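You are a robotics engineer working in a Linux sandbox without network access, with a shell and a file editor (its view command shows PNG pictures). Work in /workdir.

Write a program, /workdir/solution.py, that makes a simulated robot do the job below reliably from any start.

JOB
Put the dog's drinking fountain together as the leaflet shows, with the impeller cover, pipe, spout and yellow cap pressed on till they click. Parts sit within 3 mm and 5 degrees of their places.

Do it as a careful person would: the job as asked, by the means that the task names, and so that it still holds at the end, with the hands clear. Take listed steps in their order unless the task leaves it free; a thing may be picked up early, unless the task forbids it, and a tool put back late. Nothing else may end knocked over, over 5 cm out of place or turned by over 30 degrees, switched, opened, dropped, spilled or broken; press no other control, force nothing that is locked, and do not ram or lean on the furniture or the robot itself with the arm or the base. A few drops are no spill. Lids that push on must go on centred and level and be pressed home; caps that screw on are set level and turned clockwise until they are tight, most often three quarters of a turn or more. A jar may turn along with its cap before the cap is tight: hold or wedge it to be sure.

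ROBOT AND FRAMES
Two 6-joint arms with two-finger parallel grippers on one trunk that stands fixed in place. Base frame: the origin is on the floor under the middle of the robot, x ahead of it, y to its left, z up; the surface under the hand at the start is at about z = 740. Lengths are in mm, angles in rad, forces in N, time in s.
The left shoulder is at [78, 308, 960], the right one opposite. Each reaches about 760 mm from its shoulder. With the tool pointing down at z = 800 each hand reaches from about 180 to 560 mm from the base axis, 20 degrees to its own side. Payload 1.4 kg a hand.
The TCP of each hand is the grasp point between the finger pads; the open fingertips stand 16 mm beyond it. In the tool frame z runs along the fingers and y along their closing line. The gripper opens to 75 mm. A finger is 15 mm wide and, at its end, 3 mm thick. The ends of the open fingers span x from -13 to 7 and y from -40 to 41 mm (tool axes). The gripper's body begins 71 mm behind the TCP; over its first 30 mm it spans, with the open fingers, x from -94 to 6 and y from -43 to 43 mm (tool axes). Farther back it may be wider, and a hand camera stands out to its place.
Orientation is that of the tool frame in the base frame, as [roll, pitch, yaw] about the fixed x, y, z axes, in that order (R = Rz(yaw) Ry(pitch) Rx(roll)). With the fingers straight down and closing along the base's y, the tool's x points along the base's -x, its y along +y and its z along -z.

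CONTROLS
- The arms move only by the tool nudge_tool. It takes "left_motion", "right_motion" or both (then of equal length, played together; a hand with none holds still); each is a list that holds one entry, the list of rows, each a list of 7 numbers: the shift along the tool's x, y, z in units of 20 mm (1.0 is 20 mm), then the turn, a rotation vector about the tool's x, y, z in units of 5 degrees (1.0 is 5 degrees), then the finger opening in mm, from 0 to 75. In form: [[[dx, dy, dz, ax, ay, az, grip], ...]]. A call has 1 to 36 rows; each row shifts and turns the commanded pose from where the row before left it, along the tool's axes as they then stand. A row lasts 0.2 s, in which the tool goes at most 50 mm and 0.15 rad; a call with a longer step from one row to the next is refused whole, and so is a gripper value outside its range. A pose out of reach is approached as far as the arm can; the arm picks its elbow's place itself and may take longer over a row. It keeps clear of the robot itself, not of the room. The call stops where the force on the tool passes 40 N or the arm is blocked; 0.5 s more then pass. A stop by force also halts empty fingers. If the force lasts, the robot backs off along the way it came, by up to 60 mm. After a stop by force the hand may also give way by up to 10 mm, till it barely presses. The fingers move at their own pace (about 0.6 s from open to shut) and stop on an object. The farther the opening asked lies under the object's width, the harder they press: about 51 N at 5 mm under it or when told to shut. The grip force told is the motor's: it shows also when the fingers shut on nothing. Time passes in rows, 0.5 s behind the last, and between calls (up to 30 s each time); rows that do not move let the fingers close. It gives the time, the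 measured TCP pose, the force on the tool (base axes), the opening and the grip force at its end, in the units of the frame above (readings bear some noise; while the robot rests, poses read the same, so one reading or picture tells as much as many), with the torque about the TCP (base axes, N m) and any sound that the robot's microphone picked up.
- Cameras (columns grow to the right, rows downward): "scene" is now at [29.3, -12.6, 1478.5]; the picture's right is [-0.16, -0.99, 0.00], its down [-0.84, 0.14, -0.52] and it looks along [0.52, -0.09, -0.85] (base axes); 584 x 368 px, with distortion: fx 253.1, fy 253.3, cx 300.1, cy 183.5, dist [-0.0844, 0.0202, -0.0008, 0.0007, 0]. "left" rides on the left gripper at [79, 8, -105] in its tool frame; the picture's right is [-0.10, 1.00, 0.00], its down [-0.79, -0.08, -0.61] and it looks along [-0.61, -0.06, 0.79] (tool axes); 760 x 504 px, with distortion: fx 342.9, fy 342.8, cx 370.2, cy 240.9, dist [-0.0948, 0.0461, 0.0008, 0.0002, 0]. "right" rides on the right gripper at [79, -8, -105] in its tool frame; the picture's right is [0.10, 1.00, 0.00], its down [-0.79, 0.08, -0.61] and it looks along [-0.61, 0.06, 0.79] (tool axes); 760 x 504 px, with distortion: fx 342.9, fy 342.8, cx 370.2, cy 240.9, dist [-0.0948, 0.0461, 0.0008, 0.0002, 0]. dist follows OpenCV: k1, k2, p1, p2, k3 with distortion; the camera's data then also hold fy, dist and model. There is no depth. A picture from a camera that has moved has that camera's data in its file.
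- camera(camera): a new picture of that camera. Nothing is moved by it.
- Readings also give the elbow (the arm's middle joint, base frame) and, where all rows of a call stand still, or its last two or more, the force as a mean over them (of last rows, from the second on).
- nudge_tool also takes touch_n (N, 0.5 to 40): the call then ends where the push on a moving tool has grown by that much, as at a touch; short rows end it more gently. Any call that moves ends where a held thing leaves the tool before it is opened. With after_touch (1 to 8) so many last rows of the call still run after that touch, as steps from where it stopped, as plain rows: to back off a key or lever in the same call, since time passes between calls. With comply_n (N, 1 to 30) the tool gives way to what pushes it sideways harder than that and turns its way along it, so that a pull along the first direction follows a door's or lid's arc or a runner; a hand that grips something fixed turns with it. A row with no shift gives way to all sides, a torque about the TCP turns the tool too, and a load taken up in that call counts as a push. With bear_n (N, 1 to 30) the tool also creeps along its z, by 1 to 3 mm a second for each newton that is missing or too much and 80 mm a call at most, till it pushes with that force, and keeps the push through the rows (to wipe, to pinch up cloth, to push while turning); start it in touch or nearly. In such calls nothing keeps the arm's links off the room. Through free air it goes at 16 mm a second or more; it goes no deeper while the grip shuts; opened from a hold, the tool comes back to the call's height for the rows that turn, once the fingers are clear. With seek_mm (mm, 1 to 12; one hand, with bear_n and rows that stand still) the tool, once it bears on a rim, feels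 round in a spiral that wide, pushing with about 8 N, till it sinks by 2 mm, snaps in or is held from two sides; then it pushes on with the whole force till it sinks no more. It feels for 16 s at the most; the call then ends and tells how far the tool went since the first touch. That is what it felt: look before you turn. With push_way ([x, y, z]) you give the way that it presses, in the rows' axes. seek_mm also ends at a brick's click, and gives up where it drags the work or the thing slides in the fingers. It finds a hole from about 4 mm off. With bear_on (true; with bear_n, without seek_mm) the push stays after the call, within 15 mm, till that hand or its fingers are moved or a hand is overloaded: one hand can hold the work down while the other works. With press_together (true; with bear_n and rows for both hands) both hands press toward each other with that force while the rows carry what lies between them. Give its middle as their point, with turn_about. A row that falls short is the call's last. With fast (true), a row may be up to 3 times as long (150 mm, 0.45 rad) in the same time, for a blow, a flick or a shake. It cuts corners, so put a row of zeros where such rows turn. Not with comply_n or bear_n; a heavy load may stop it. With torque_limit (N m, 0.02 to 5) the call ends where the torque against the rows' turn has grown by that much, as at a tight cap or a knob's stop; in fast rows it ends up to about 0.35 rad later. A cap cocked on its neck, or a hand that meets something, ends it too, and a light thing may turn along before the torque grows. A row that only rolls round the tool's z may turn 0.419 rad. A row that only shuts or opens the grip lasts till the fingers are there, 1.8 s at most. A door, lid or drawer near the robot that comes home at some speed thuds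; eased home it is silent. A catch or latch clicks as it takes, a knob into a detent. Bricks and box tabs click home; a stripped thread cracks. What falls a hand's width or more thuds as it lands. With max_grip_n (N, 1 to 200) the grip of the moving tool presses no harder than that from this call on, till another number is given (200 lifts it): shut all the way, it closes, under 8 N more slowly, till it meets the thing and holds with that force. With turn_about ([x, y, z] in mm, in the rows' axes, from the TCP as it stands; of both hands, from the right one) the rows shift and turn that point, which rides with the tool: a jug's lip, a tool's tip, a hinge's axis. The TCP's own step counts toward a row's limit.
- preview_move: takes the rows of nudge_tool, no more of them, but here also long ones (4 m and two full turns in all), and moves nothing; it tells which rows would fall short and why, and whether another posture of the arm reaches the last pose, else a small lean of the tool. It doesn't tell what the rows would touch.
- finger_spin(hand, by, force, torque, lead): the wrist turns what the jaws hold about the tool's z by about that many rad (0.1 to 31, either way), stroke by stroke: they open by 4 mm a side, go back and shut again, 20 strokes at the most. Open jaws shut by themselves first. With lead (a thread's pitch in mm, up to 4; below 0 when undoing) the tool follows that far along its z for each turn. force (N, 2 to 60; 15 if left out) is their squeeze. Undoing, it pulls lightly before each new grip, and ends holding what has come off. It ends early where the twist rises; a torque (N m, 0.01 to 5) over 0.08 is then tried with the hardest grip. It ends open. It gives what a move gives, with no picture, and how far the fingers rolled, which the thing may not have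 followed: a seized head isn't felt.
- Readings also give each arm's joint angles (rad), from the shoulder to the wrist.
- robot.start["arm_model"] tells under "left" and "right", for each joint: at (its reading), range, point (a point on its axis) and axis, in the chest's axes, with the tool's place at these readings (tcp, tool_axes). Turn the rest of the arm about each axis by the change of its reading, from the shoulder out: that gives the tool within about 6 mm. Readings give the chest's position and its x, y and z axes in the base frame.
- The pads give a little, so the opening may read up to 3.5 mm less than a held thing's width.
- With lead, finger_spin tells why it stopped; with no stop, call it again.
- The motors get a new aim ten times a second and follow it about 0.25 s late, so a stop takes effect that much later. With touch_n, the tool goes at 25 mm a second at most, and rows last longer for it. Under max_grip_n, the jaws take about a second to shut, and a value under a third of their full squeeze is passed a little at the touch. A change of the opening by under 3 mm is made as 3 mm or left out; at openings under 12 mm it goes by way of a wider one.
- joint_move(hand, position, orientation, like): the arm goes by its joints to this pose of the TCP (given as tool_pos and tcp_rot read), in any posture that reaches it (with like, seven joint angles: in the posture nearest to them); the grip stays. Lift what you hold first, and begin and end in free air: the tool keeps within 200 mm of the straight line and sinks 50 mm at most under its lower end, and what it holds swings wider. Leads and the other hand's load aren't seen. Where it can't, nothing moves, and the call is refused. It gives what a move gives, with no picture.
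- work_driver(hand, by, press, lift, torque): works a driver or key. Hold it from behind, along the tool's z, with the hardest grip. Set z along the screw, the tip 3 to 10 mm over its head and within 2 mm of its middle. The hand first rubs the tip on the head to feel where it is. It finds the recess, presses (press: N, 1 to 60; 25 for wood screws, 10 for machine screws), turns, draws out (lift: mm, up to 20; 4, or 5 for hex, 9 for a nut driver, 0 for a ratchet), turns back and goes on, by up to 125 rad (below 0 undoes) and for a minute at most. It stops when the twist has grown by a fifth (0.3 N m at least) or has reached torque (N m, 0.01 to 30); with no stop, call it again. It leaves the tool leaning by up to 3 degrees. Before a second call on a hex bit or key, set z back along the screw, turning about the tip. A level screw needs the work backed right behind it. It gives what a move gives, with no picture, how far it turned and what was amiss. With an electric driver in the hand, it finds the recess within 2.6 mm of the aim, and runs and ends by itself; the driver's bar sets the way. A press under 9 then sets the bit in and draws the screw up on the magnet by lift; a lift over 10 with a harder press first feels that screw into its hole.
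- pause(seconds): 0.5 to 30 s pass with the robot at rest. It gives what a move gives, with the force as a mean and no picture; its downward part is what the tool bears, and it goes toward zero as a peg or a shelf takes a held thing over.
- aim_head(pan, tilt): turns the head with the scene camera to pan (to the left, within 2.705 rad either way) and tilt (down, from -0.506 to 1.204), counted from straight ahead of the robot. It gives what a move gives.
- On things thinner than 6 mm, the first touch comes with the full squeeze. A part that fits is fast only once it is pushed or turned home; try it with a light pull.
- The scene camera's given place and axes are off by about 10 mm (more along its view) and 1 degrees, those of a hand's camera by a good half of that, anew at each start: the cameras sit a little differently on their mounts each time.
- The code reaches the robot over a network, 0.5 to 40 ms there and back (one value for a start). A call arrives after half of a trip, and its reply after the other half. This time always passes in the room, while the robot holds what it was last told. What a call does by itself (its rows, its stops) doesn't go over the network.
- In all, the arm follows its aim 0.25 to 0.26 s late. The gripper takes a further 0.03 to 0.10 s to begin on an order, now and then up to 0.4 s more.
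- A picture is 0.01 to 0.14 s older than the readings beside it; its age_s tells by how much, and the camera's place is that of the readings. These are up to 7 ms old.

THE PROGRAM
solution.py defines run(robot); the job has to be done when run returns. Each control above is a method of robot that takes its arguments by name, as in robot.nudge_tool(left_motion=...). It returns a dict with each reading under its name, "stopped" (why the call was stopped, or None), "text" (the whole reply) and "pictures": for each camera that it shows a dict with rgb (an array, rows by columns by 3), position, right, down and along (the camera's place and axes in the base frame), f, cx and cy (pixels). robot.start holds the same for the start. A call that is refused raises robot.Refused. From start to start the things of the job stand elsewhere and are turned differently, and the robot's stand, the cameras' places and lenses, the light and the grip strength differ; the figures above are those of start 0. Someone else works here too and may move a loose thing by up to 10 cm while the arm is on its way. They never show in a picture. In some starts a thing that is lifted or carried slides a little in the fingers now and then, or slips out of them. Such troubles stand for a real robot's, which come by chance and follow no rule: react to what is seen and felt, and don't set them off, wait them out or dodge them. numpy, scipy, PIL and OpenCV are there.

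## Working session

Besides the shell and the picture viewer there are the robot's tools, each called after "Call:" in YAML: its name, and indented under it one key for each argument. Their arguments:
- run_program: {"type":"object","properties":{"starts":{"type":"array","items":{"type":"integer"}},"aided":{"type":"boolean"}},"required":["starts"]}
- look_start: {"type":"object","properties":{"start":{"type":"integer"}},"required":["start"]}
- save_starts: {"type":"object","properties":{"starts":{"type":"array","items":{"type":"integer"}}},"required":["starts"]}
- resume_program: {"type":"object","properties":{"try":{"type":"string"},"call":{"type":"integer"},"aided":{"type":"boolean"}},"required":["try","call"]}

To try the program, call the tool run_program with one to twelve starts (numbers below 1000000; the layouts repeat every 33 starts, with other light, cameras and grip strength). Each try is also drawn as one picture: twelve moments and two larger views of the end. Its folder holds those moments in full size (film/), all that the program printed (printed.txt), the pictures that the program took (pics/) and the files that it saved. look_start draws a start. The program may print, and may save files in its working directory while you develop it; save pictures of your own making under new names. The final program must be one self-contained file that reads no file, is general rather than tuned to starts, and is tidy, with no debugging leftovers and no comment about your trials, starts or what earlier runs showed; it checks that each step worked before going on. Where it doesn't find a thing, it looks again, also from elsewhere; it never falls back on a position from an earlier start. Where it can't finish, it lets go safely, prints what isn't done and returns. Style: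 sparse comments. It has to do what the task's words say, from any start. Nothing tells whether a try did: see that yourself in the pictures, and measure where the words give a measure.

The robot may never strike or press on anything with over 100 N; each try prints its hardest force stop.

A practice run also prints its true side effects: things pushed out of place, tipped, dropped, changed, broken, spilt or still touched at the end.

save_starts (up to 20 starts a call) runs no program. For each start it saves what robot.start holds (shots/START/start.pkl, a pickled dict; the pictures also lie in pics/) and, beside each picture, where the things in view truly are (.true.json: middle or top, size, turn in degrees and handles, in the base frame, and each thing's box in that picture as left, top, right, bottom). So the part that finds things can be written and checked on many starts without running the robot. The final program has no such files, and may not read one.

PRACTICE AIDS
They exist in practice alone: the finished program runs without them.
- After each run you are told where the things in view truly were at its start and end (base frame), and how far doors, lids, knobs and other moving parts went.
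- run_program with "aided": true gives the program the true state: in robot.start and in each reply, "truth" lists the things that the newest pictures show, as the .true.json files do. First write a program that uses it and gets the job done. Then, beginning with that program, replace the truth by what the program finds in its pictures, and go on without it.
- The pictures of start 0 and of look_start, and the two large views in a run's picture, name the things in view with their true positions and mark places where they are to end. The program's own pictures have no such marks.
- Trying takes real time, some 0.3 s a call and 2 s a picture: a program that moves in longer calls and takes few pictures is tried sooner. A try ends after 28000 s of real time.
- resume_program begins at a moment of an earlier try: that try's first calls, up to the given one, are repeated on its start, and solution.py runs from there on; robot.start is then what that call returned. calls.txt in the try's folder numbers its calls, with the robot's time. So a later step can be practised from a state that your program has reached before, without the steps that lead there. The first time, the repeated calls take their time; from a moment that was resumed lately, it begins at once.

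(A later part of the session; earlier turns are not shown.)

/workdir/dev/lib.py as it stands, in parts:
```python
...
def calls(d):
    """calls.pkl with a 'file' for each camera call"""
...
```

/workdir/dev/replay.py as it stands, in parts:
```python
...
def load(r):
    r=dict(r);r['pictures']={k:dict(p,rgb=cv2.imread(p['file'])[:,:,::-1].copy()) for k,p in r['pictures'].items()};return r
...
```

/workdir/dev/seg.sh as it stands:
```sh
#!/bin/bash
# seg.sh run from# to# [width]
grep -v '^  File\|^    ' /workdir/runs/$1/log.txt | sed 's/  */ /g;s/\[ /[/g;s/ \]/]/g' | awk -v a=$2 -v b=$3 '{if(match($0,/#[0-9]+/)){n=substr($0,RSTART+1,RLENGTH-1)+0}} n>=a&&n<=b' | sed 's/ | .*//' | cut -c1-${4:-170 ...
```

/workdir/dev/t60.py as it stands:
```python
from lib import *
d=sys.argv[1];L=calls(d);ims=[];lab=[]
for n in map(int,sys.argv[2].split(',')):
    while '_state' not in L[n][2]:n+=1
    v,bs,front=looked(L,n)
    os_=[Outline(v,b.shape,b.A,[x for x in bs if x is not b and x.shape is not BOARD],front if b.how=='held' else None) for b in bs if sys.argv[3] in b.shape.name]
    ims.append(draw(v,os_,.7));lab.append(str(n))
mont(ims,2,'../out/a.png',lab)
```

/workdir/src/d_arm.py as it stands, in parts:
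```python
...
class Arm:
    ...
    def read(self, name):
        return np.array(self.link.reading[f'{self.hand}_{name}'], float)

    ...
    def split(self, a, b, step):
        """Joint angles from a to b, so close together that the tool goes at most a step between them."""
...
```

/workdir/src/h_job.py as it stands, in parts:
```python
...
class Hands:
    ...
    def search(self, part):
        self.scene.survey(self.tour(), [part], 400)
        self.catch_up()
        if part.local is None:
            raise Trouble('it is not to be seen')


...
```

```bash
cd /workdir && S() { echo "-- $1"; dev/seg.sh $1 $2 $3 165 | sed -E 's/; the commanded.*//' | grep -v "^ plan\|^ settle\|{'stopped"; }; S 025_start205 296 318; grep -E "^  look #(189|213|229|274|297|300|316|465)" runs/025_start205/log.txt | sed -E 's/^ *look (#[0-9]+).*\|/\1/'; python3 - <<'E'
import pickle,numpy as np
L=pickle.load(open('/workdir/runs/025_start205/calls.pkl','rb'))
for n,(name,kw,e) in enumerate(L):
    th=e.get('truth')
    if name!='camera' or not th or n<186 or n>320:continue
    th=th.get('things',[]) if isinstance(th,dict) else th
    o=[(t['name'].split()[-1],[int(x) for x in t['centre']],t['tilt']) for t in th if t['name'] in('riser pipe','pump motor','impeller cover','foam ring')]
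    if o:print(n,*o)
E
```

```text
-- 025_start205
 look #297 t304 w29.2 plate [441.2 -68.5 843.4] t6.8 s0.76 true[-0.2 2.5 -0.4] t7 seat[-0.1 -0.6 25.5] relerr[-0.4 -0.3 -0.4]
 look #299 t306 w29.2 plate [436.2 -176.9 919.9] t0.5 s0.73 true[-0.2 2.9 -0.9] t0
 look #301 t308 w29.2 plate [443.9 -69.1 908.] t0.6 s0.72 true[-0.9 3.1 -0.] t0 seat[4. -1.2 90.] relerr[-1. 0.3 0.]
 look #303 t309 w29.2 plate [441.5 -68.8 895.3] t0.2 s0.71 true[-0.5 2.8 -0.3] t0 seat[1.5 -1. 77.3] relerr[-0.6 -0. -0.3]
 look #305 t310 w29.2 plate [438.4 -67.8 885.4] t0.6 s0.72 true[-0.4 2.8 -0.4] t1 seat[-1.6 -0. 67.4] relerr[-0.5 -0.1 -0.4]
 look #307 t311 w29.2 plate [440.5 -67.5 884.1] t0.1 s0.72 true[-1.5 3.5 0.9] t0 seat[0.5 0.3 66.1] relerr[-1.6 0.7 0.9]
 slid #308 t312 F[1.1 1. -0.5] w29.2 off[-0.1 -0.3 50.5] tilt0.1 miss [-0.2 -0.3 0.5]
 look #309 t312 w29.2 plate [440. -68.2 868.6] t0.1 s0.73 true[-1. 4.2 0.4] t0 seat[0. -0.4 50.6] relerr[-1.1 1.4 0.4]
 slid #310 t315 F[-0.9 -1.5 4.4] w29.2 off[0.4 1. 8.8] tilt0.8 miss [0.1 0.8 10.3]
 push [-0. -0. -7.] #311 t316 F[-5. -2.8 6.5] w29.2 off[1. -0.4 7.7] tilt0.7
 relax #312 t317 F[0.4 -0.1 0.4] w29.2 off[1.3 -0.1 10.6] tilt1.0
 look #313 t317 w29.2 plate [440.3 -69. 828.8] t7.1 s0.77 true[-1.3 4. 0.2] t7 seat[-1.5 -0.5 10.8] relerr[-0.9 -0.2 0.2]
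 release #313 t317
 look #316 t319 w38.0 plate [440.2 -69.1 827.8] t6.9 s0.77 true[-0.2 3.1 0.2] t7 seat[-1.5 0. 9.9] relerr[-0. -0.8 0.2]
 TAMP #316 t319
#189 bas64 boa86 cov49 rin81 pip75 dis68 cap72
#213 boa90 pla77 dis74 cap78
#229 boa81 pla35!37 dis73 cap74
#274 bas57 boa87 pla68!19 dis72 cap75 -pip
#297 bas57 boa59 pla76 spo72 -pip
#316 bas67 boa51 pla77 fil45 spo71 -pip
#465 bas69 boa35 pla79 fil43 fil52 -pip
186 ('motor', [440, -66, 762], 1) ('ring', [440, -67, 784], 1) ('cover', [440, -67, 788], 1) ('pipe', [441, -67, 830], 1)
189 ('motor', [440, -66, 762], 0) ('ring', [439, -67, 784], 0) ('cover', [440, -66, 788], 0) ('pipe', [440, -66, 830], 0)
191 ('motor', [440, -66, 762], 0) ('ring', [439, -67, 784], 0) ('cover', [440, -66, 788], 0) ('pipe', [440, -66, 830], 0)
193 ('motor', [440, -66, 762], 0) ('ring', [439, -67, 784], 0) ('cover', [440, -66, 788], 0) ('pipe', [440, -66, 830], 0)
195 ('motor', [440, -66, 762], 0) ('ring', [439, -67, 784], 0) ('cover', [440, -66, 788], 0) ('pipe', [440, -66, 830], 0)
197 ('motor', [440, -66, 762], 0) ('ring', [439, -67, 784], 0) ('cover', [440, -66, 788], 0) ('pipe', [440, -66, 830], 0)
201 ('motor', [440, -66, 762], 0) ('ring', [439, -67, 784], 0) ('cover', [440, -66, 788], 0) ('pipe', [440, -66, 830], 0)
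203 ('motor', [440, -66, 762], 0) ('ring', [439, -67, 784], 0) ('cover', [440, -66, 788], 0) ('pipe', [440, -66, 830], 0)
205 ('motor', [440, -66, 762], 0) ('ring', [439, -67, 784], 0) ('cover', [440, -66, 788], 0) ('pipe', [440, -66, 830], 0)
207 ('motor', [440, -66, 762], 0) ('ring', [439, -67, 784], 0) ('cover', [440, -66, 788], 0) ('pipe', [440, -66, 830], 0)
209 ('motor', [440, -66, 762], 0) ('ring', [439, -67, 784], 0) ('cover', [440, -66, 788], 0) ('pipe', [440, -66, 830], 0)
211 ('motor', [440, -66, 762], 0) ('ring', [439, -67, 784], 0) ('cover', [440, -66, 788], 0) ('pipe', [440, -66, 830], 0)
213 ('motor', [440, -66, 762], 1) ('ring', [440, -67, 784], 1) ('cover', [440, -67, 788], 1) ('pipe', [440, -67, 830], 1)
215 ('motor', [439, -60, 775], 2) ('ring', [439, -61, 797], 2) ('cover', [439, -61, 801], 2) ('pipe', [439, -62, 843], 2)
217 ('motor', [441, -57, 771], 5) ('ring', [441, -60, 793], 5) ('cover', [441, -59, 796], 5) ('pipe', [441, -63, 838], 5)
219 ('motor', [441, -57, 771], 5) ('ring', [441, -60, 793], 5) ('cover', [441, -60, 796], 5) ('pipe', [441, -63, 838], 5)
221 ('motor', [441, -58, 771], 8) ('ring', [441, -61, 793], 8) ('cover', [442, -61, 796], 8) ('pipe', [442, -67, 838], 8)
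223 ('motor', [441, -57, 770], 6) ('ring', [441, -60, 792], 6) ('cover', [441, -60, 796], 6) ('pipe', [440, -64, 838], 6)
225 ('motor', [440, -58, 771], 6) ('ring', [440, -60, 793], 6) ('cover', [439, -60, 796], 6) ('pipe', [438, -64, 838], 6)
229 ('motor', [441, -67, 765], 12) ('ring', [444, -72, 787], 12) ('cover', [444, -72, 791], 12) ('pipe', [448, -79, 832], 12)
231 ('motor', [429, -56, 782], 4) ('ring', [430, -58, 804], 4) ('cover', [430, -57, 808], 4) ('pipe', [432, -59, 850], 4)
233 ('motor', [432, -61, 783], 2) ('ring', [433, -63, 805], 2) ('cover', [433, -62, 809], 2) ('pipe', [434, -63, 851], 2)
235 ('motor', [436, -65, 784], 1) ('ring', [437, -66, 806], 1) ('cover', [436, -65, 809], 1) ('pipe', [437, -65, 851], 1)
237 ('motor', [436, -68, 787], 1) ('ring', [437, -69, 809], 1) ('cover', [436, -68, 813], 1) ('pipe', [437, -67, 855], 1)
239 ('motor', [437, -74, 788], 4) ('ring', [437, -73, 810], 4) ('cover', [437, -72, 813], 4) ('pipe', [438, -69, 855], 4)
241 ('motor', [436, -77, 775], 6) ('ring', [437, -76, 797], 6) ('cover', [437, -75, 801], 6) ('pipe', [438, -70, 843], 6)
245 ('motor', [447, -80, 771], 0) ('ring', [447, -80, 793], 0) ('cover', [447, -80, 797], 0) ('pipe', [447, -80, 839], 0)
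247 ('motor', [442, -65, 777], 3) ('ring', [441, -65, 799], 3) ('cover', [441, -66, 803], 3) ('pipe', [439, -66, 845], 3)
249 ('motor', [450, -68, 773], 5) ('ring', [448, -67, 795], 5) ('cover', [448, -68, 799], 5) ('pipe', [444, -68, 841], 5)
251 ('motor', [451, -69, 771], 5) ('ring', [448, -68, 793], 5) ('cover', [448, -69, 797], 5) ('pipe', [445, -69, 839], 5)
253 ('motor', [451, -69, 771], 3) ('ring', [450, -68, 793], 3) ('cover', [450, -68, 797], 3) ('pipe', [447, -68, 839], 3)
255 ('motor', [451, -69, 771], 4) ('ring', [449, -68, 793], 4) ('cover', [449, -68, 797], 4) ('pipe', [446, -68, 839], 4)
257 ('motor', [452, -69, 771], 1) ('ring', [452, -69, 793], 1) ('cover', [452, -70, 797], 1) ('pipe', [453, -70, 839], 1)
259 ('motor', [449, -68, 771], 11) ('ring', [445, -66, 792], 11) ('cover', [444, -67, 796], 11) ('pipe', [437, -64, 837], 11)
261 ('motor', [432, -65, 772], 49) ('ring', [415, -62, 785], 49) ('cover', [413, -62, 788], 49) ('pipe', [381, -58, 815], 49)
263 ('motor', [432, -65, 772], 49) ('ring', [415, -62, 785], 49) ('cover', [413, -62, 788], 49) ('pipe', [381, -58, 815], 49)
265 ('motor', [432, -65, 772], 49) ('ring', [415, -62, 785], 49) ('cover', [413, -62, 788], 49) ('pipe', [381, -58, 815], 49)
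267 ('motor', [432, -65, 772], 49) ('ring', [415, -62, 785], 49) ('cover', [413, -62, 788], 49) ('pipe', [381, -58, 815], 49)
271 ('motor', [448, -66, 772], 64) ('ring', [423, -63, 787], 51) ('cover', [425, -64, 784], 64) ('pipe', [388, -59, 802], 64)
274 ('motor', [448, -66, 772], 64) ('ring', [423, -63, 786], 52) ('cover', [425, -64, 784], 64) ('pipe', [388, -59, 802], 64)
278 ('motor', [448, -66, 772], 64) ('ring', [423, -63, 786], 52) ('cover', [425, -64, 784], 64) ('pipe', [388, -59, 802], 64)
280 ('motor', [448, -66, 772], 64) ('ring', [423, -63, 786], 52) ('cover', [425, -64, 784], 64) ('pipe', [388, -59, 802], 64)
282 ('motor', [448, -66, 772], 64) ('ring', [423, -63, 786], 52) ('cover', [425, -64, 784], 64) ('pipe', [388, -59, 802], 64)
288 ('motor', [449, -66, 773], 65) ('ring', [423, -63, 787], 53) ('cover', [426, -64, 784], 65) ('pipe', [388, -59, 802], 65)
290 ('motor', [449, -66, 773], 65) ('ring', [423, -63, 787], 53) ('cover', [426, -64, 784], 65) ('pipe', [388, -59, 802], 65)
292 ('motor', [449, -66, 773], 65) ('ring', [423, -63, 787], 53) ('cover', [426, -64, 784], 65) ('pipe', [388, -59, 802], 65)
294 ('motor', [449, -66, 773], 65) ('ring', [423, -63, 787], 53) ('cover', [426, -64, 784], 65) ('pipe', [388, -59, 802], 65)
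297 ('motor', [449, -66, 773], 64) ('ring', [424, -63, 787], 53) ('cover', [426, -64, 784], 64) ('pipe', [388, -59, 802], 64)
299 ('motor', [449, -66, 773], 64) ('ring', [424, -63, 787], 53) ('cover', [426, -64, 784], 64) ('pipe', [388, -59, 802], 64)
301 ('motor', [449, -66, 773], 64) ('ring', [424, -63, 787], 53) ('cover', [426, -64, 784], 64) ('pipe', [388, -59, 802], 64)
303 ('motor', [449, -66, 773], 64) ('ring', [424, -63, 787], 53) ('cover', [426, -64, 784], 64) ('pipe', [388, -59, 802], 64)
305 ('motor', [449, -66, 773], 64) ('ring', [424, -63, 787], 53) ('cover', [426, -64, 784], 64) ('pipe', [388, -59, 802], 64)
307 ('motor', [449, -66, 773], 64) ('ring', [424, -63, 787], 53) ('cover', [426, -64, 784], 64) ('pipe', [388, -59, 802], 64)
309 ('motor', [449, -66, 773], 64) ('ring', [424, -63, 787], 53) ('cover', [426, -64, 784], 64) ('pipe', [388, -59, 802], 64)
313 ('motor', [449, -66, 773], 65) ('ring', [424, -63, 787], 53) ('cover', [426, -63, 784], 65) ('pipe', [388, -59, 802], 65)
316 ('motor', [449, -66, 773], 65) ('ring', [424, -63, 787], 53) ('cover', [426, -63, 784], 65) ('pipe', [388, -59, 802], 65)
319 ('motor', [449, -66, 773], 65) ('ring', [424, -63, 787], 53) ('cover', [426, -63, 784], 65) ('pipe', [388, -59, 802], 65)
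```

```bash
cd /workdir && OMP_NUM_THREADS=1 python3 - <<'E'
import sys;sys.argv=['x','025_start205','205,229,274,300','plate']
sys.path.insert(0,'dev');exec(open('dev/t60.py').read().replace('../out','out'))
E
```

```text
(no output)
```

View /workdir/out/a.png

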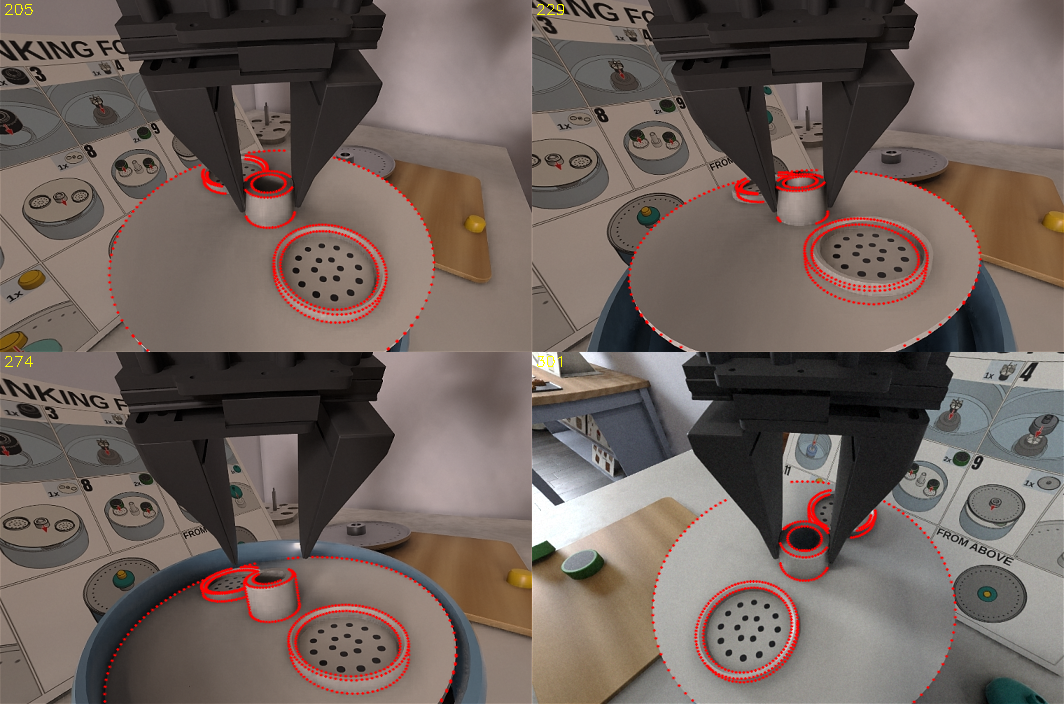

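```bash
cd /workdir && cat > dev/t61.py <<'E'
import glob,re,sys,numpy as np
np.set_printoptions(suppress=True,precision=1,linewidth=200)
def vec(k,l):
    m=re.search(k+r'\[(.*?)\]',l);return np.array(m.group(1).split(),float) if m else None
for part in sys.argv[1].split(','):
  R=[];print('==',part)
  for d in sorted(sum((glob.glob(f'/workdir/runs/{p}*') for p in sys.argv[2:]),[])):
    on=False;looks=[];rows=[];first=True
    for l in open(d+'/log.txt'):
        if l.startswith('=='):on=part in l
        if not on:continue
        w=l.split()
        if w[0]=='look':looks.append(l)
        if w[0]=='slid' and 'off[' in l and looks and 'relerr' in looks[-1]:
            h=vec('seat',looks[-1])[2];rel=np.mean([vec('relerr',x) for x in looks[-3:] if 'relerr' in x],0);tot=vec('seat',looks[-1])+vec('relerr',looks[-1])
            miss=vec('miss ',l);seen=' '.join(x.split('|')[1] for x in looks[-6:]).count('bas')
            if first:R.append([*rel[:2],*tot[:2],seen]);first=False
            if miss[2]>7.5:print(d[-12:],w[1],'h%.0f'%h,'rel',rel[:2],'true off',tot[:2],'miss',miss,'basin seen',seen)
  R=np.array(R);print(len(R),'rel mean',R[:,:2].mean(0),'sd',R[:,:2].std(0),'|rel| pct',np.percentile(np.hypot(*R[:,:2].T),[50,75,90,97]),'|true off|',np.percentile(np.hypot(*R[:,2:4].T),[50,75,90,97]),'basin seen',np.bincount(R[:,4].astype(int)))
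  for k in (0,1):
    m=(R[:,4]>0)==k;print(k,m.sum(),np.sqrt((R[m,:2]**2).sum(1).mean()))
E
python3 dev/t61.py plate,dish 020 021 023 024 025
```

```text
== plate
020_start100 #242 h65 rel [-0.6  0.3] true off [ 0. -1.] miss [ 6.7 -5.4 14. ] basin seen 0
020_start103 #200 h66 rel [-0.4 -0.7] true off [ 0.  -1.1] miss [ 3.5 -0.9  8.3] basin seen 1
020_start113 #289 h50 rel [-0.6 -0.3] true off [-1. -1.] miss [ 16.1 -14.7  44.5] basin seen 0
020_start113 #304 h52 rel [-0.4 -0.4] true off [ 1.  -1.1] miss [ 2.8 -1.3 22.1] basin seen 6
021_start132 #179 h66 rel [-0.6 -1.4] true off [ 0. -2.] miss [ 0.9 -3.3  8. ] basin seen 0
021_start132 #181 h58 rel [-0.2 -1.8] true off [ 2.1 -5.1] miss [ 2.5 -2.  26.9] basin seen 0
021_start150 #219 h48 rel [-0.6 -1.2] true off [-1.1 -2. ] miss [-0.2 -0.7 19.1] basin seen 0
023_start163 #209 h51 rel [-1.6 -2.2] true off [ 1.1 -4.1] miss [ 0.3  0.9 15.6] basin seen 0
023_start175 #361 h64 rel [-0.  -1.5] true off [-0.1 -1.1] miss [ 1.7 -2.1  9.4] basin seen 2
023_start175 #363 h59 rel [ 0.1 -1.5] true off [ 2.1 -4.1] miss [ 10.1 -10.2  43.7] basin seen 2
023_start175 #378 h54 rel [ 0.2 -0.4] true off [ 2.  -1.1] miss [ 0.9 -1.  20.4] basin seen 6
024_start182 #197 h51 rel [-0.1 -0.3] true off [-1.1  0. ] miss [ 4.3 -1.8 38. ] basin seen 0
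024_start195 #245 h51 rel [-0.6 -0.1] true off [-1.1  0. ] miss [-0.2 -0.9 17.2] basin seen 0
025_start199 #218 h52 rel [0.1 0.2] true off [0. 1.] miss [ 0.5 -0.4 18.8] basin seen 0
025_start203 #207 h50 rel [-0.7 -0.6] true off [-1.1 -1. ] miss [ 0.  -0.5 18.2] basin seen 0
025_start205 #212 h64 rel [-1.3 -2.1] true off [-2.1 -3.1] miss [ 1.5 -1.8 11.7] basin seen 0
025_start205 #226 h47 rel [-1.2 -2.5] true off [-3.2 -1.1] miss [  9.6 -18.   38.3] basin seen 0
025_start205 #242 h51 rel [-1.3 -3. ] true off [-1. -3.] miss [  7.4 -10.5  25.9] basin seen 0
025_start205 #256 h69 rel [-1.2 -1.4] true off [ 2.2 -3.1] miss [10.2 -6.2 16.7] basin seen 0
025_start205 #268 h48 rel [-1.  -0.9] true off [-2.2  0.1] miss [ 1.7 -2.5 13.7] basin seen 0
025_start205 #310 h51 rel [-1.1  0.7] true off [-1.1  1. ] miss [ 0.1  0.8 10.3] basin seen 1
025_start205 #356 h49 rel [ 0.1 -0. ] true off [-0.1  0.1] miss [0.9 3.2 9.1] basin seen 0
025_start205 #397 h51 rel [-0.  -0.5] true off [0.  0.1] miss [2.1 2.7 9.6] basin seen 0
025_start205 #446 h47 rel [-0.3 -0.4] true off [-1.1  0.1] miss [ 0.8  0.8 17.8] basin seen 0
025_start210 #196 h67 rel [-0.7 -0.6] true off [ 0. -1.] miss [ 1.5 -0.2  8.6] basin seen 0
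56 rel mean [-0.6 -0.3] sd [0.6 0.9] |rel| pct [0.9 1.5 2.  2.5] |true off| [1.1 1.9 2.2 2.5] basin seen [50  5  1]
0 50 1.3112080943414994
1 6 0.8841191473249896
== dish
021_start147 #375 h29 rel [ 1.9 -0.8] true off [ 0.8 -1. ] miss [ 2.2  1.2 19.7] basin seen 0
021_start155 #415 h30 rel [-1.6  1. ] true off [-1.1  2. ] miss [ 0.1  0.6 26.7] basin seen 0
023_start163 #295 h32 rel [0.4 1.2] true off [0.9 1. ] miss [ 2.   1.  31.4] basin seen 0
024_start164 #291 h34 rel [ 0.  -0.2] true off [3.  1.1] miss [ 6.2  2.3 24.7] basin seen 0
024_start188 #304 h31 rel [-2.2 -1. ] true off [-2.1  0. ] miss [ 1.   0.9 11.1] basin seen 0
025_start198 #310 h33 rel [-1.6 -1.3] true off [ 0.1 -1. ] miss [ 2.7  0.2 32.3] basin seen 0
025_start207 #351 h33 rel [-1.9 -0.7] true off [1.1 0.1] miss [ 5.2  2.7 16.2] basin seen 0
55 rel mean [-0.3 -0. ] sd [0.9 1.1] |rel| pct [1.  1.7 2.2 2.8] |true off| [1.1 2.  2.3 3.3] basin seen [50  5]
0 50 1.4954597955144098
1 5 0.693461526610445
```

```bash
cd /workdir; ls; wc -l src/*; cat dev/build.sh; cat src/h_job.py
```

```text
__pycache__
dev
out
pics
runs
shots
solution.py
src
start0
  154 src/a_geo.py
  276 src/b_shapes.py
  181 src/c_vision.py
  129 src/d_arm.py
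  167 src/e_world.py
  339 src/f_scene.py
  230 src/g_plan.py
  438 src/h_job.py
 1914 total
#!/bin/bash
# build.sh [final]
cd /workdir; cat src/[a-z]_*.py > solution.py; [ "$1" = final ] || cat dev/z_debug.py $EXTRA >> solution.py; python3 -m py_compile solution.py && wc -l solution.py


# ---------------------------------------------------------------- the job

class Hands:
    """Moving and looking with one hand at a time."""
    VIEWPOINTS = {'right': [(260, -160, 5), (400, -110, 5), (460, -400, 5), (270, -430, 5)],
                  'left': [(270, 130, 5), (400, 50, 12), (460, 230, 5), (270, 330, 5)]}
    TOURS = [(0, 0, 0), (45, -45, 0), (-20, 55, .35), (60, 30, -.35)]

    def __init__(self, robot):
        self.link = Link(robot)
        self.arms = {hand: Arm(self.link, hand) for hand in HANDS}
        self.scene = Scene(self.arms, robot.start['pictures'])
        self.planner = Planner(self.scene)
        self.hand, self.load, self.tours = None, None, 0

    @property
    def arm(self):
        return self.arms[self.hand]

    @property
    def tool(self):
        return self.scene.tools[self.hand]

    def follow(self, path, step=40., free=True):
        try:
            self.arm.move(path, step, free)
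        finally:
            self.tool.moved(self.arm.q)

    def slide(self, T, step=20., free=True):
        """Takes the hand straight to T."""
        d = between(self.tool.T, T)
        n = int(norm(d[:3]) / 20) + 1
        q, room = self.tool.joints(np.array([nudged(self.tool.T, d * (i + 1) / n) for i in range(n)]))
        if room[-1] < -.04:
            raise Trouble('it is out of reach')
        self.follow(list(q[room >= -.04]), step, free)

    def rise(self, by, step=14.):
        self.follow([self.planner.raised(self.hand, self.tool.T, self.tool.T[2, 3] + by * f) for f in (.5, 1)], step)

    def travel(self, T):
        """Takes the hand over everything to above T."""
        path = self.planner.route(self.hand, T, self.load)
        if not self.arm.synced:
            self.follow(path[:1])
            self.arm.sync()
        self.follow(path)

    def viewpoint(self, x, y, lean, heading=0.):
        away = np.array([x, y]) - self.arm.chain.base
        return pointing([x, y, TABLE + 245], .6 * np.arctan2(away[1], away[0]) + heading, lean * DEG)

    def vantage(self, part):
        xy = part.centre[:2]
        return shift(0, 0, -95) @ self.viewpoint(*(xy + 60 * unit(self.arm.chain.base - xy)), 5)

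    def withdraw(self):
        self.travel(self.viewpoint(250, np.sign(self.arm.chain.base[1]) * 420, 5))

    def use(self, hand):
        if self.hand not in (None, hand):
            self.withdraw()
        self.hand = hand

    def shoot(self):
        return Shot(self.hand, self.link.picture(self.hand), self.arm.q, self.arm.width)

    def look(self):
        view = self.scene.view(self.shoot())
        self.scene.observe(view)
        if self.scene.basin.missed:
            self.scene.follow_basin(view)
        return view

    def tour(self):
        """Pictures of the whole table, from other places each time."""
        shots, (dx, dy, heading) = [], self.TOURS[self.tours % len(self.TOURS)]
        self.tours += 1
        for hand, points in self.VIEWPOINTS.items():
            self.use(hand)
            self.arm.grip = 0.
            for x, y, lean in points:
                self.travel(self.viewpoint(x + dx, y + dy, lean, heading))
                shots.append(self.shoot())
        return shots

    def catch_up(self):
        for hand, arm in self.arms.items():
            self.scene.tools[hand].moved(arm.q)

    def survey(self):
        scene, pictures = self.scene, self.link.robot.start['pictures']
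        shots = [Shot(hand, pictures[hand], arm.q, arm.width) for hand, arm in self.arms.items()]
        for _ in self.TOURS:
            shots += self.tour()
            scene.balance(shots)
            if scene.find_basin(shots):
                break
        else:
            raise Trouble('the basin is not to be seen')
        scene.find_boards(shots)
        scene.find_leaflet(shots)
        doubtful = scene.survey(shots, scene.parts, 130)
        self.catch_up()
        if doubtful:
            scene.survey(shots + self.tour(), doubtful, 130)
            self.catch_up()

    def search(self, part):
        self.scene.survey(self.tour(), [part], 400)
        self.catch_up()
        if part.local is None:
            raise Trouble('it is not to be seen')


class Job(Hands):
    """Picks the parts up and puts them on, checking each."""

    def inspect(self, part):
        """Looks at a loose part from near by, and makes sure how it and its neighbours rest."""
        view = self.look()
        if not self.scene.settle(part, view):
            part.local = None
            raise Trouble('it is not where it was')
        for other in self.scene.parts:
            if other.missed and other.local is not None and not other.parent and norm(other.centre - part.centre) < 200:
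                self.scene.settle(other, view, other.shape.sure + .05)

    def approach(self, part):
        """Brings an open hand over a loose part; returns the move once a near look has borne it out."""
        move = self.planner.plan(part)
        for _ in range(5):
            before = part.T
            self.use(move.hand or self.planner.nearest(part))
            self.arm.grip = self.planner.opening(part.shape, 6)
            known = move.hand and not part.missed and tilt(part.T) < 40 * DEG
            above = part.T @ move.grasp if known else self.vantage(part)
            self.travel(above)
            self.inspect(part)
            move = self.planner.plan(part)
            if norm(between(before, part.T)[:3]) < 12 and move.hand in (self.hand, None):
                break
        if move.hand != self.hand:
            raise Trouble('there is no way to take it')
        if norm(between(above, part.T @ move.grasp)[3:]) > .3 or tilt(part.T) > 40 * DEG:
            self.travel(part.T @ move.grasp)
        return move

    def pick(self, part):
        """Takes a loose part up; returns the spot that it is to go to, or None for its seat."""
        move = self.approach(part)
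        way = part.T[:3, 2] if tilt(part.T) < 40 * DEG else UP
        height = min(part.shape.height - part.shape.grip[1] + 8, 35) if way is not UP else part.shape.radius + 12
        above = shift(*way * height) @ part.T @ move.grasp
        part.tried[move.hand, round(move.grasp[2, 2], 2)] += 1
        self.slide(self.tool.truly(self.planner.raised(self.hand, above, above[2, 3])), 30)
        for _ in range(3):
            self.look()
            if part.missed:
                raise Trouble('it has moved')
            if norm(between(self.tool.T, part.T @ move.grasp)[:3]) < 1.5:
                break
            self.slide(part.T @ move.grasp, 12)
        if norm(between(self.tool.T, part.T @ move.grasp)[:3]) > 6:
            raise Trouble('the hand does not get to it')
        pinches_host = part.shape.soft and self.scene.in_basin(part)
        self.grip(part, pinches_host)
        if not .55 < self.arm.width / (2 * part.shape.grip[0]) < 1.25:
            self.arm.fingers(self.planner.opening(part.shape, 6))
            raise Trouble('the fingers missed it')
        self.take(part)
        self.rise(22, 12)
        if pinches_host:
            self.grip(part)
        self.check_load()
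        return move.spot

    def grip(self, part, lightly=False):
        """Shuts the fingers on a part; lightly, they leave a soft one round."""
        self.arm.fingers(self.planner.opening(part.shape, -2) * lightly, STEPS[part.shape].force)
        self.tool.moved(self.arm.q)

    def take(self, part):
        """Notes the part as held: the pads have centred it and set its axis square to the closing line."""
        shape, T = part.shape, inv(self.tool.T) @ part.T
        band = UP * np.mean(shape.grip[1:])
        at = app(T, band)
        at[1] = 0
        T = aligned(T, unit(T[:3, 2] * [1, 0, 1]))
        T = self.tool.T @ shift(*at - app(T, band)) @ T
        A = lever(T[:3, 3] - app(T, band)) @ block_diag(*[self.tool.T[:3, :3]] * 2)
        prior = A @ np.diag([1, .5, 2, .02, .04, .01] if shape.soft else [.8, .3, .8, .01, .025, .01]) ** 2 @ A.T
        part.put(T, prior + doubt(T, 0, 0, 0, .04 * (shape is PLATE)), self.tool)
        self.load, part.carried = part, True

    def holds(self):
        return self.arm.width > self.load.shape.grip[0] * .5

    def check_load(self):
        """Makes sure that the load is still held, and how."""
        part = self.load
        if not self.holds():
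            raise Trouble('it slipped from the fingers')
        view = self.look()
        if part.missed:
            part.loosen(4 * self.scene.looseness(part))
            self.scene.observe(view, [part])
        if part.missed:
            self.scene.recapture(part, view)
        if part.missed and part.shape.soft:
            raise Trouble('it is not seen in the fingers')

    def release(self, parent):
        part, self.load = self.load, None
        part.put(part.T, doubt(part.T, 1.2, 1.5, .02, .02 * (part.shape is PLATE) + .001), parent)
        self.arm.fingers(self.planner.opening(part.shape, 4))
        self.tool.moved(self.arm.q)
        self.rise(part.shape.height - part.shape.grip[1] + 6)

    def goal(self, spot):
        """The hand's pose, by height, that brings the load over a spot or over its seat."""
        part = self.load
        grasp = self.planner.setting(self.hand, part, spot, inv(part.local))[1]
        if grasp is None:
            return None
        spin = grasp @ part.local

        def pose(height):
            return shift(0, 0, height) @ (self.planner.seat(part) if spot is None else spot) @ spin @ inv(part.local)
        return pose

    def park(self, spot=None):
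        """Sets the load down on the table: on this spot if it can, else on another."""
        part = self.load
        goal = spot is not None and self.goal(spot) or self.goal(self.planner.refuge(self.hand, part))
        if not goal:
            raise Trouble('there is no way to set it down')
        self.travel(goal(25))
        self.slide(goal(14), 25)
        self.check_load()
        self.slide(goal(-2), 6, False)
        self.arm.relax()
        self.release(None)
        self.rise(50, 30)
        self.inspect(part)

    def offset(self, part):
        """How far a part is to the side of its seat, and above it."""
        d = between(self.planner.seat(part), part.T)
        return norm(d[:2]), d[2]

    def engaged(self, part):
        (side, gap), step = self.offset(part), STEPS[part.shape]
        return side < 4.2 and -5 < gap < max(step.stroke - 2, step.short + 5) and tilt(part.T) < 15 * DEG

    def looks_home(self, part, tamps):
        side, gap = self.offset(part)
        highest = 2.5 + 1.2 * tamps - .7 * tilt(part.T) * part.shape.radius
        return not part.missed and side < 4 and -4.5 < gap < highest and tilt(part.T) < 4.5 * DEG

    def clicked(self, part):
        return STEPS[part.shape].clicks and self.link.snaps > 0

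    def press(self, part, T, depth, most):
        """Lowers the hand to T and pushes harder and harder, till a click or this depth; stops early on a rim."""
        step = STEPS[part.shape]
        with suppress(Trouble):
            self.slide(shift(0, 0, -1.5) @ T, 6, False)
            for force in range(7, most + 1, 5):
                *aside, left = self.tool.T[:3, 3] - T[:3, 3]
                on_rim = left > step.stroke - 2 and force > 12 or left > .6 * step.stroke and norm(aside) > 4.5
                if self.clicked(part) or left < -depth or on_rim:
                    break
                self.arm.push(self.tool.joints(T)[0], -force * UP)
                self.tool.moved(self.arm.q)
            self.arm.relax()
        self.tool.moved(self.arm.q)
        host = self.planner.host(part)
        host.loosen(.1 * self.scene.looseness(host))

    def hover(self, goal, height):
        """Comes down to this height over the seat, looking and correcting on the way."""
        for k, extra in enumerate((11, 5, 0, 0, 0)):
            self.slide(goal(height + extra), 10 if k else 25)
            self.check_load()
            if not extra and self.offset(self.load)[0] < .9:
                break

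    def install(self):
        """Brings the load onto its seat and lets go of it there."""
        part, step = self.load, STEPS[self.load.shape]
        goal = self.goal(None)
        if not goal:
            return self.park()
        if part.shape.radius > 50:
            self.travel(shift(0, 110 * np.sign(self.tool.T[1, 3] - goal(0)[1, 3]), 0) @ goal(step.stroke))
            self.check_load()
        self.travel(goal(step.stroke + 14))
        self.check_load()
        for _ in range(6):
            goal = self.goal(None)
            if not goal or part.missed:
                break
            self.hover(goal, step.stroke + 3)
            if step.stroke > 30:
                self.slide(goal(step.stroke - 12), 6, False)
                self.check_load()
                if not self.engaged(part):
                    continue
            if part.shape.soft:
                self.grip(part, lightly=True)
            self.press(part, goal(step.short), 2.5 if step.tight else -3.5, step.push)
            if not step.short:
                part.loosen(.2 * self.scene.looseness(part))
                self.check_load()
            if step.short or self.engaged(part) or self.clicked(part):
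                self.release(self.planner.host(part))
                return self.check_seat(part)
        self.park()

    def check_seat(self, part):
        """Sees how a part sits that was let go or pressed; one that was let go short should have dropped home."""
        short = STEPS[part.shape].short
        if short:
            T = shift(0, 0, short / 4) @ self.planner.seat(part)
            part.put(T, doubt(T, 1.5, short / 4, .03), part.parent)
        view = self.look()
        if short or part.missed:
            self.scene.recapture(part, view, -self.offset(part)[1])

    def tamp(self, part):
        """Presses a part that is on its seat home with the fingertips."""
        move, step = self.planner.tamping(part), STEPS[part.shape]
        if move.grasp is None:
            raise Trouble('there is no way to press on it')
        self.use(move.hand)
        self.arm.grip = 2. * step.top[0]
        self.travel(aligned(part.T) @ move.grasp)
        for above in (25, 12, 5):
            self.slide(shift(0, 0, above) @ aligned(part.T) @ move.grasp, 20)
            self.look()
        self.press(part, shift(0, 0, -self.offset(part)[1]) @ aligned(part.T) @ move.grasp,
                   *((9, 32) if step.clicks else (3, max(step.push, 12))))
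        self.rise(20)
        part.loosen(.5 * self.scene.looseness(part))
        self.check_seat(part)

    def recover(self, part, reason):
        """Gets the hand clear after trouble, and looks for a part that has left it."""
        if self.load and (part.missed or 'left the tool' in reason):
            self.grip(part)
        self.link.call('pause', seconds=2.)
        self.tool.moved(self.arm.q)
        dropped = self.load and not self.holds()
        if dropped:
            self.load, xy = None, part.centre[:2]
            if self.offset(part)[0] < 10:
                T = frame(aligned(part.T)[:3, :3], self.planner.seat(part)[:3, 3] + 3 * UP)
                part.put(T, doubt(T, 2, 4, .04), self.planner.host(part))
            else:
                part.put(part.shape.resting(xy, self.scene.floor(xy)), doubt(part.T, 5, 3, .05))
            part.missed = 1
        self.rise(30)
        if not self.load:
            self.arm.grip = self.planner.opening(part.shape, 6)
        if part.local is not None and not part.parent:
            self.travel(self.vantage(part))
            self.inspect(part)
        elif part.seated:
            self.rise(10)
            self.scene.recapture(part, self.look())

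    def assemble(self, part):
        """Goes on till the part is seen in its place, and has clicked if it should."""
        reason, tamps = 'it does not go home', 0
        for _ in range(14):
            try:
                if part.local is None:
                    self.search(part)
                if self.load or not part.seated:
                    spot, tamps = None if self.load else self.pick(part), 0
                    if spot is None and part.local[2, 2] < 0:
                        self.install()
                    else:
                        self.park(spot)
                elif self.engaged(part) and not part.missed and tamps < 1 + (tilt(part.T) < 4.5 * DEG):
                    tamps += 1
                    self.tamp(part)
                else:
                    part.put(part.T, self.scene.looseness(part))
            except (Trouble, np.linalg.LinAlgError) as trouble:
                reason = str(trouble)
                with suppress(Trouble):
                    self.recover(part, reason)
            silent = tamps == 2 or not STEPS[part.shape].clicks
            if part.seated and (self.clicked(part) or silent and self.looks_home(part, tamps)):
                return self.accept(part)
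        raise Trouble(f'{part.shape.name}: {reason}')

    def accept(self, part):
        """Notes a part as home. A click that it still owes is not credited to the next part."""
        clicks = STEPS[part.shape].clicks
        if clicks and not self.clicked(part):
            print(f'The {part.shape.name} looks home and was pressed hard, but its click was not made out.')
        self.link.snaps = min(self.link.snaps - clicks, 0)
        T = aligned(frame(part.T[:3, :3], self.planner.seat(part)[:3, 3]))
        part.tie(T, doubt(T, .6, .4, .005, 1))

    def finish(self):
        """Lets go of whatever is still held and draws the hand back."""
        if self.load:
            with suppress(Trouble):
                self.park()
        if self.load:
            drop = self.load.T[2, 3] - self.scene.floor(self.load.centre[:2])
            with suppress(Trouble):
                self.slide(shift(0, 0, -drop) @ self.tool.T, 6, False)
            self.release(None)
        self.withdraw()

    def run(self):
        left = list(self.scene.parts)
        try:
            self.survey()
            while left:
                self.assemble(left[0])
                left.pop(0)
        except (Trouble, np.linalg.LinAlgError) as trouble:
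            print(f'Stopped ({trouble}). Not put on:', ', '.join(part.shape.name for part in left))
        with suppress(Trouble):
            self.finish()


def run(robot):
    Job(robot).run()
```

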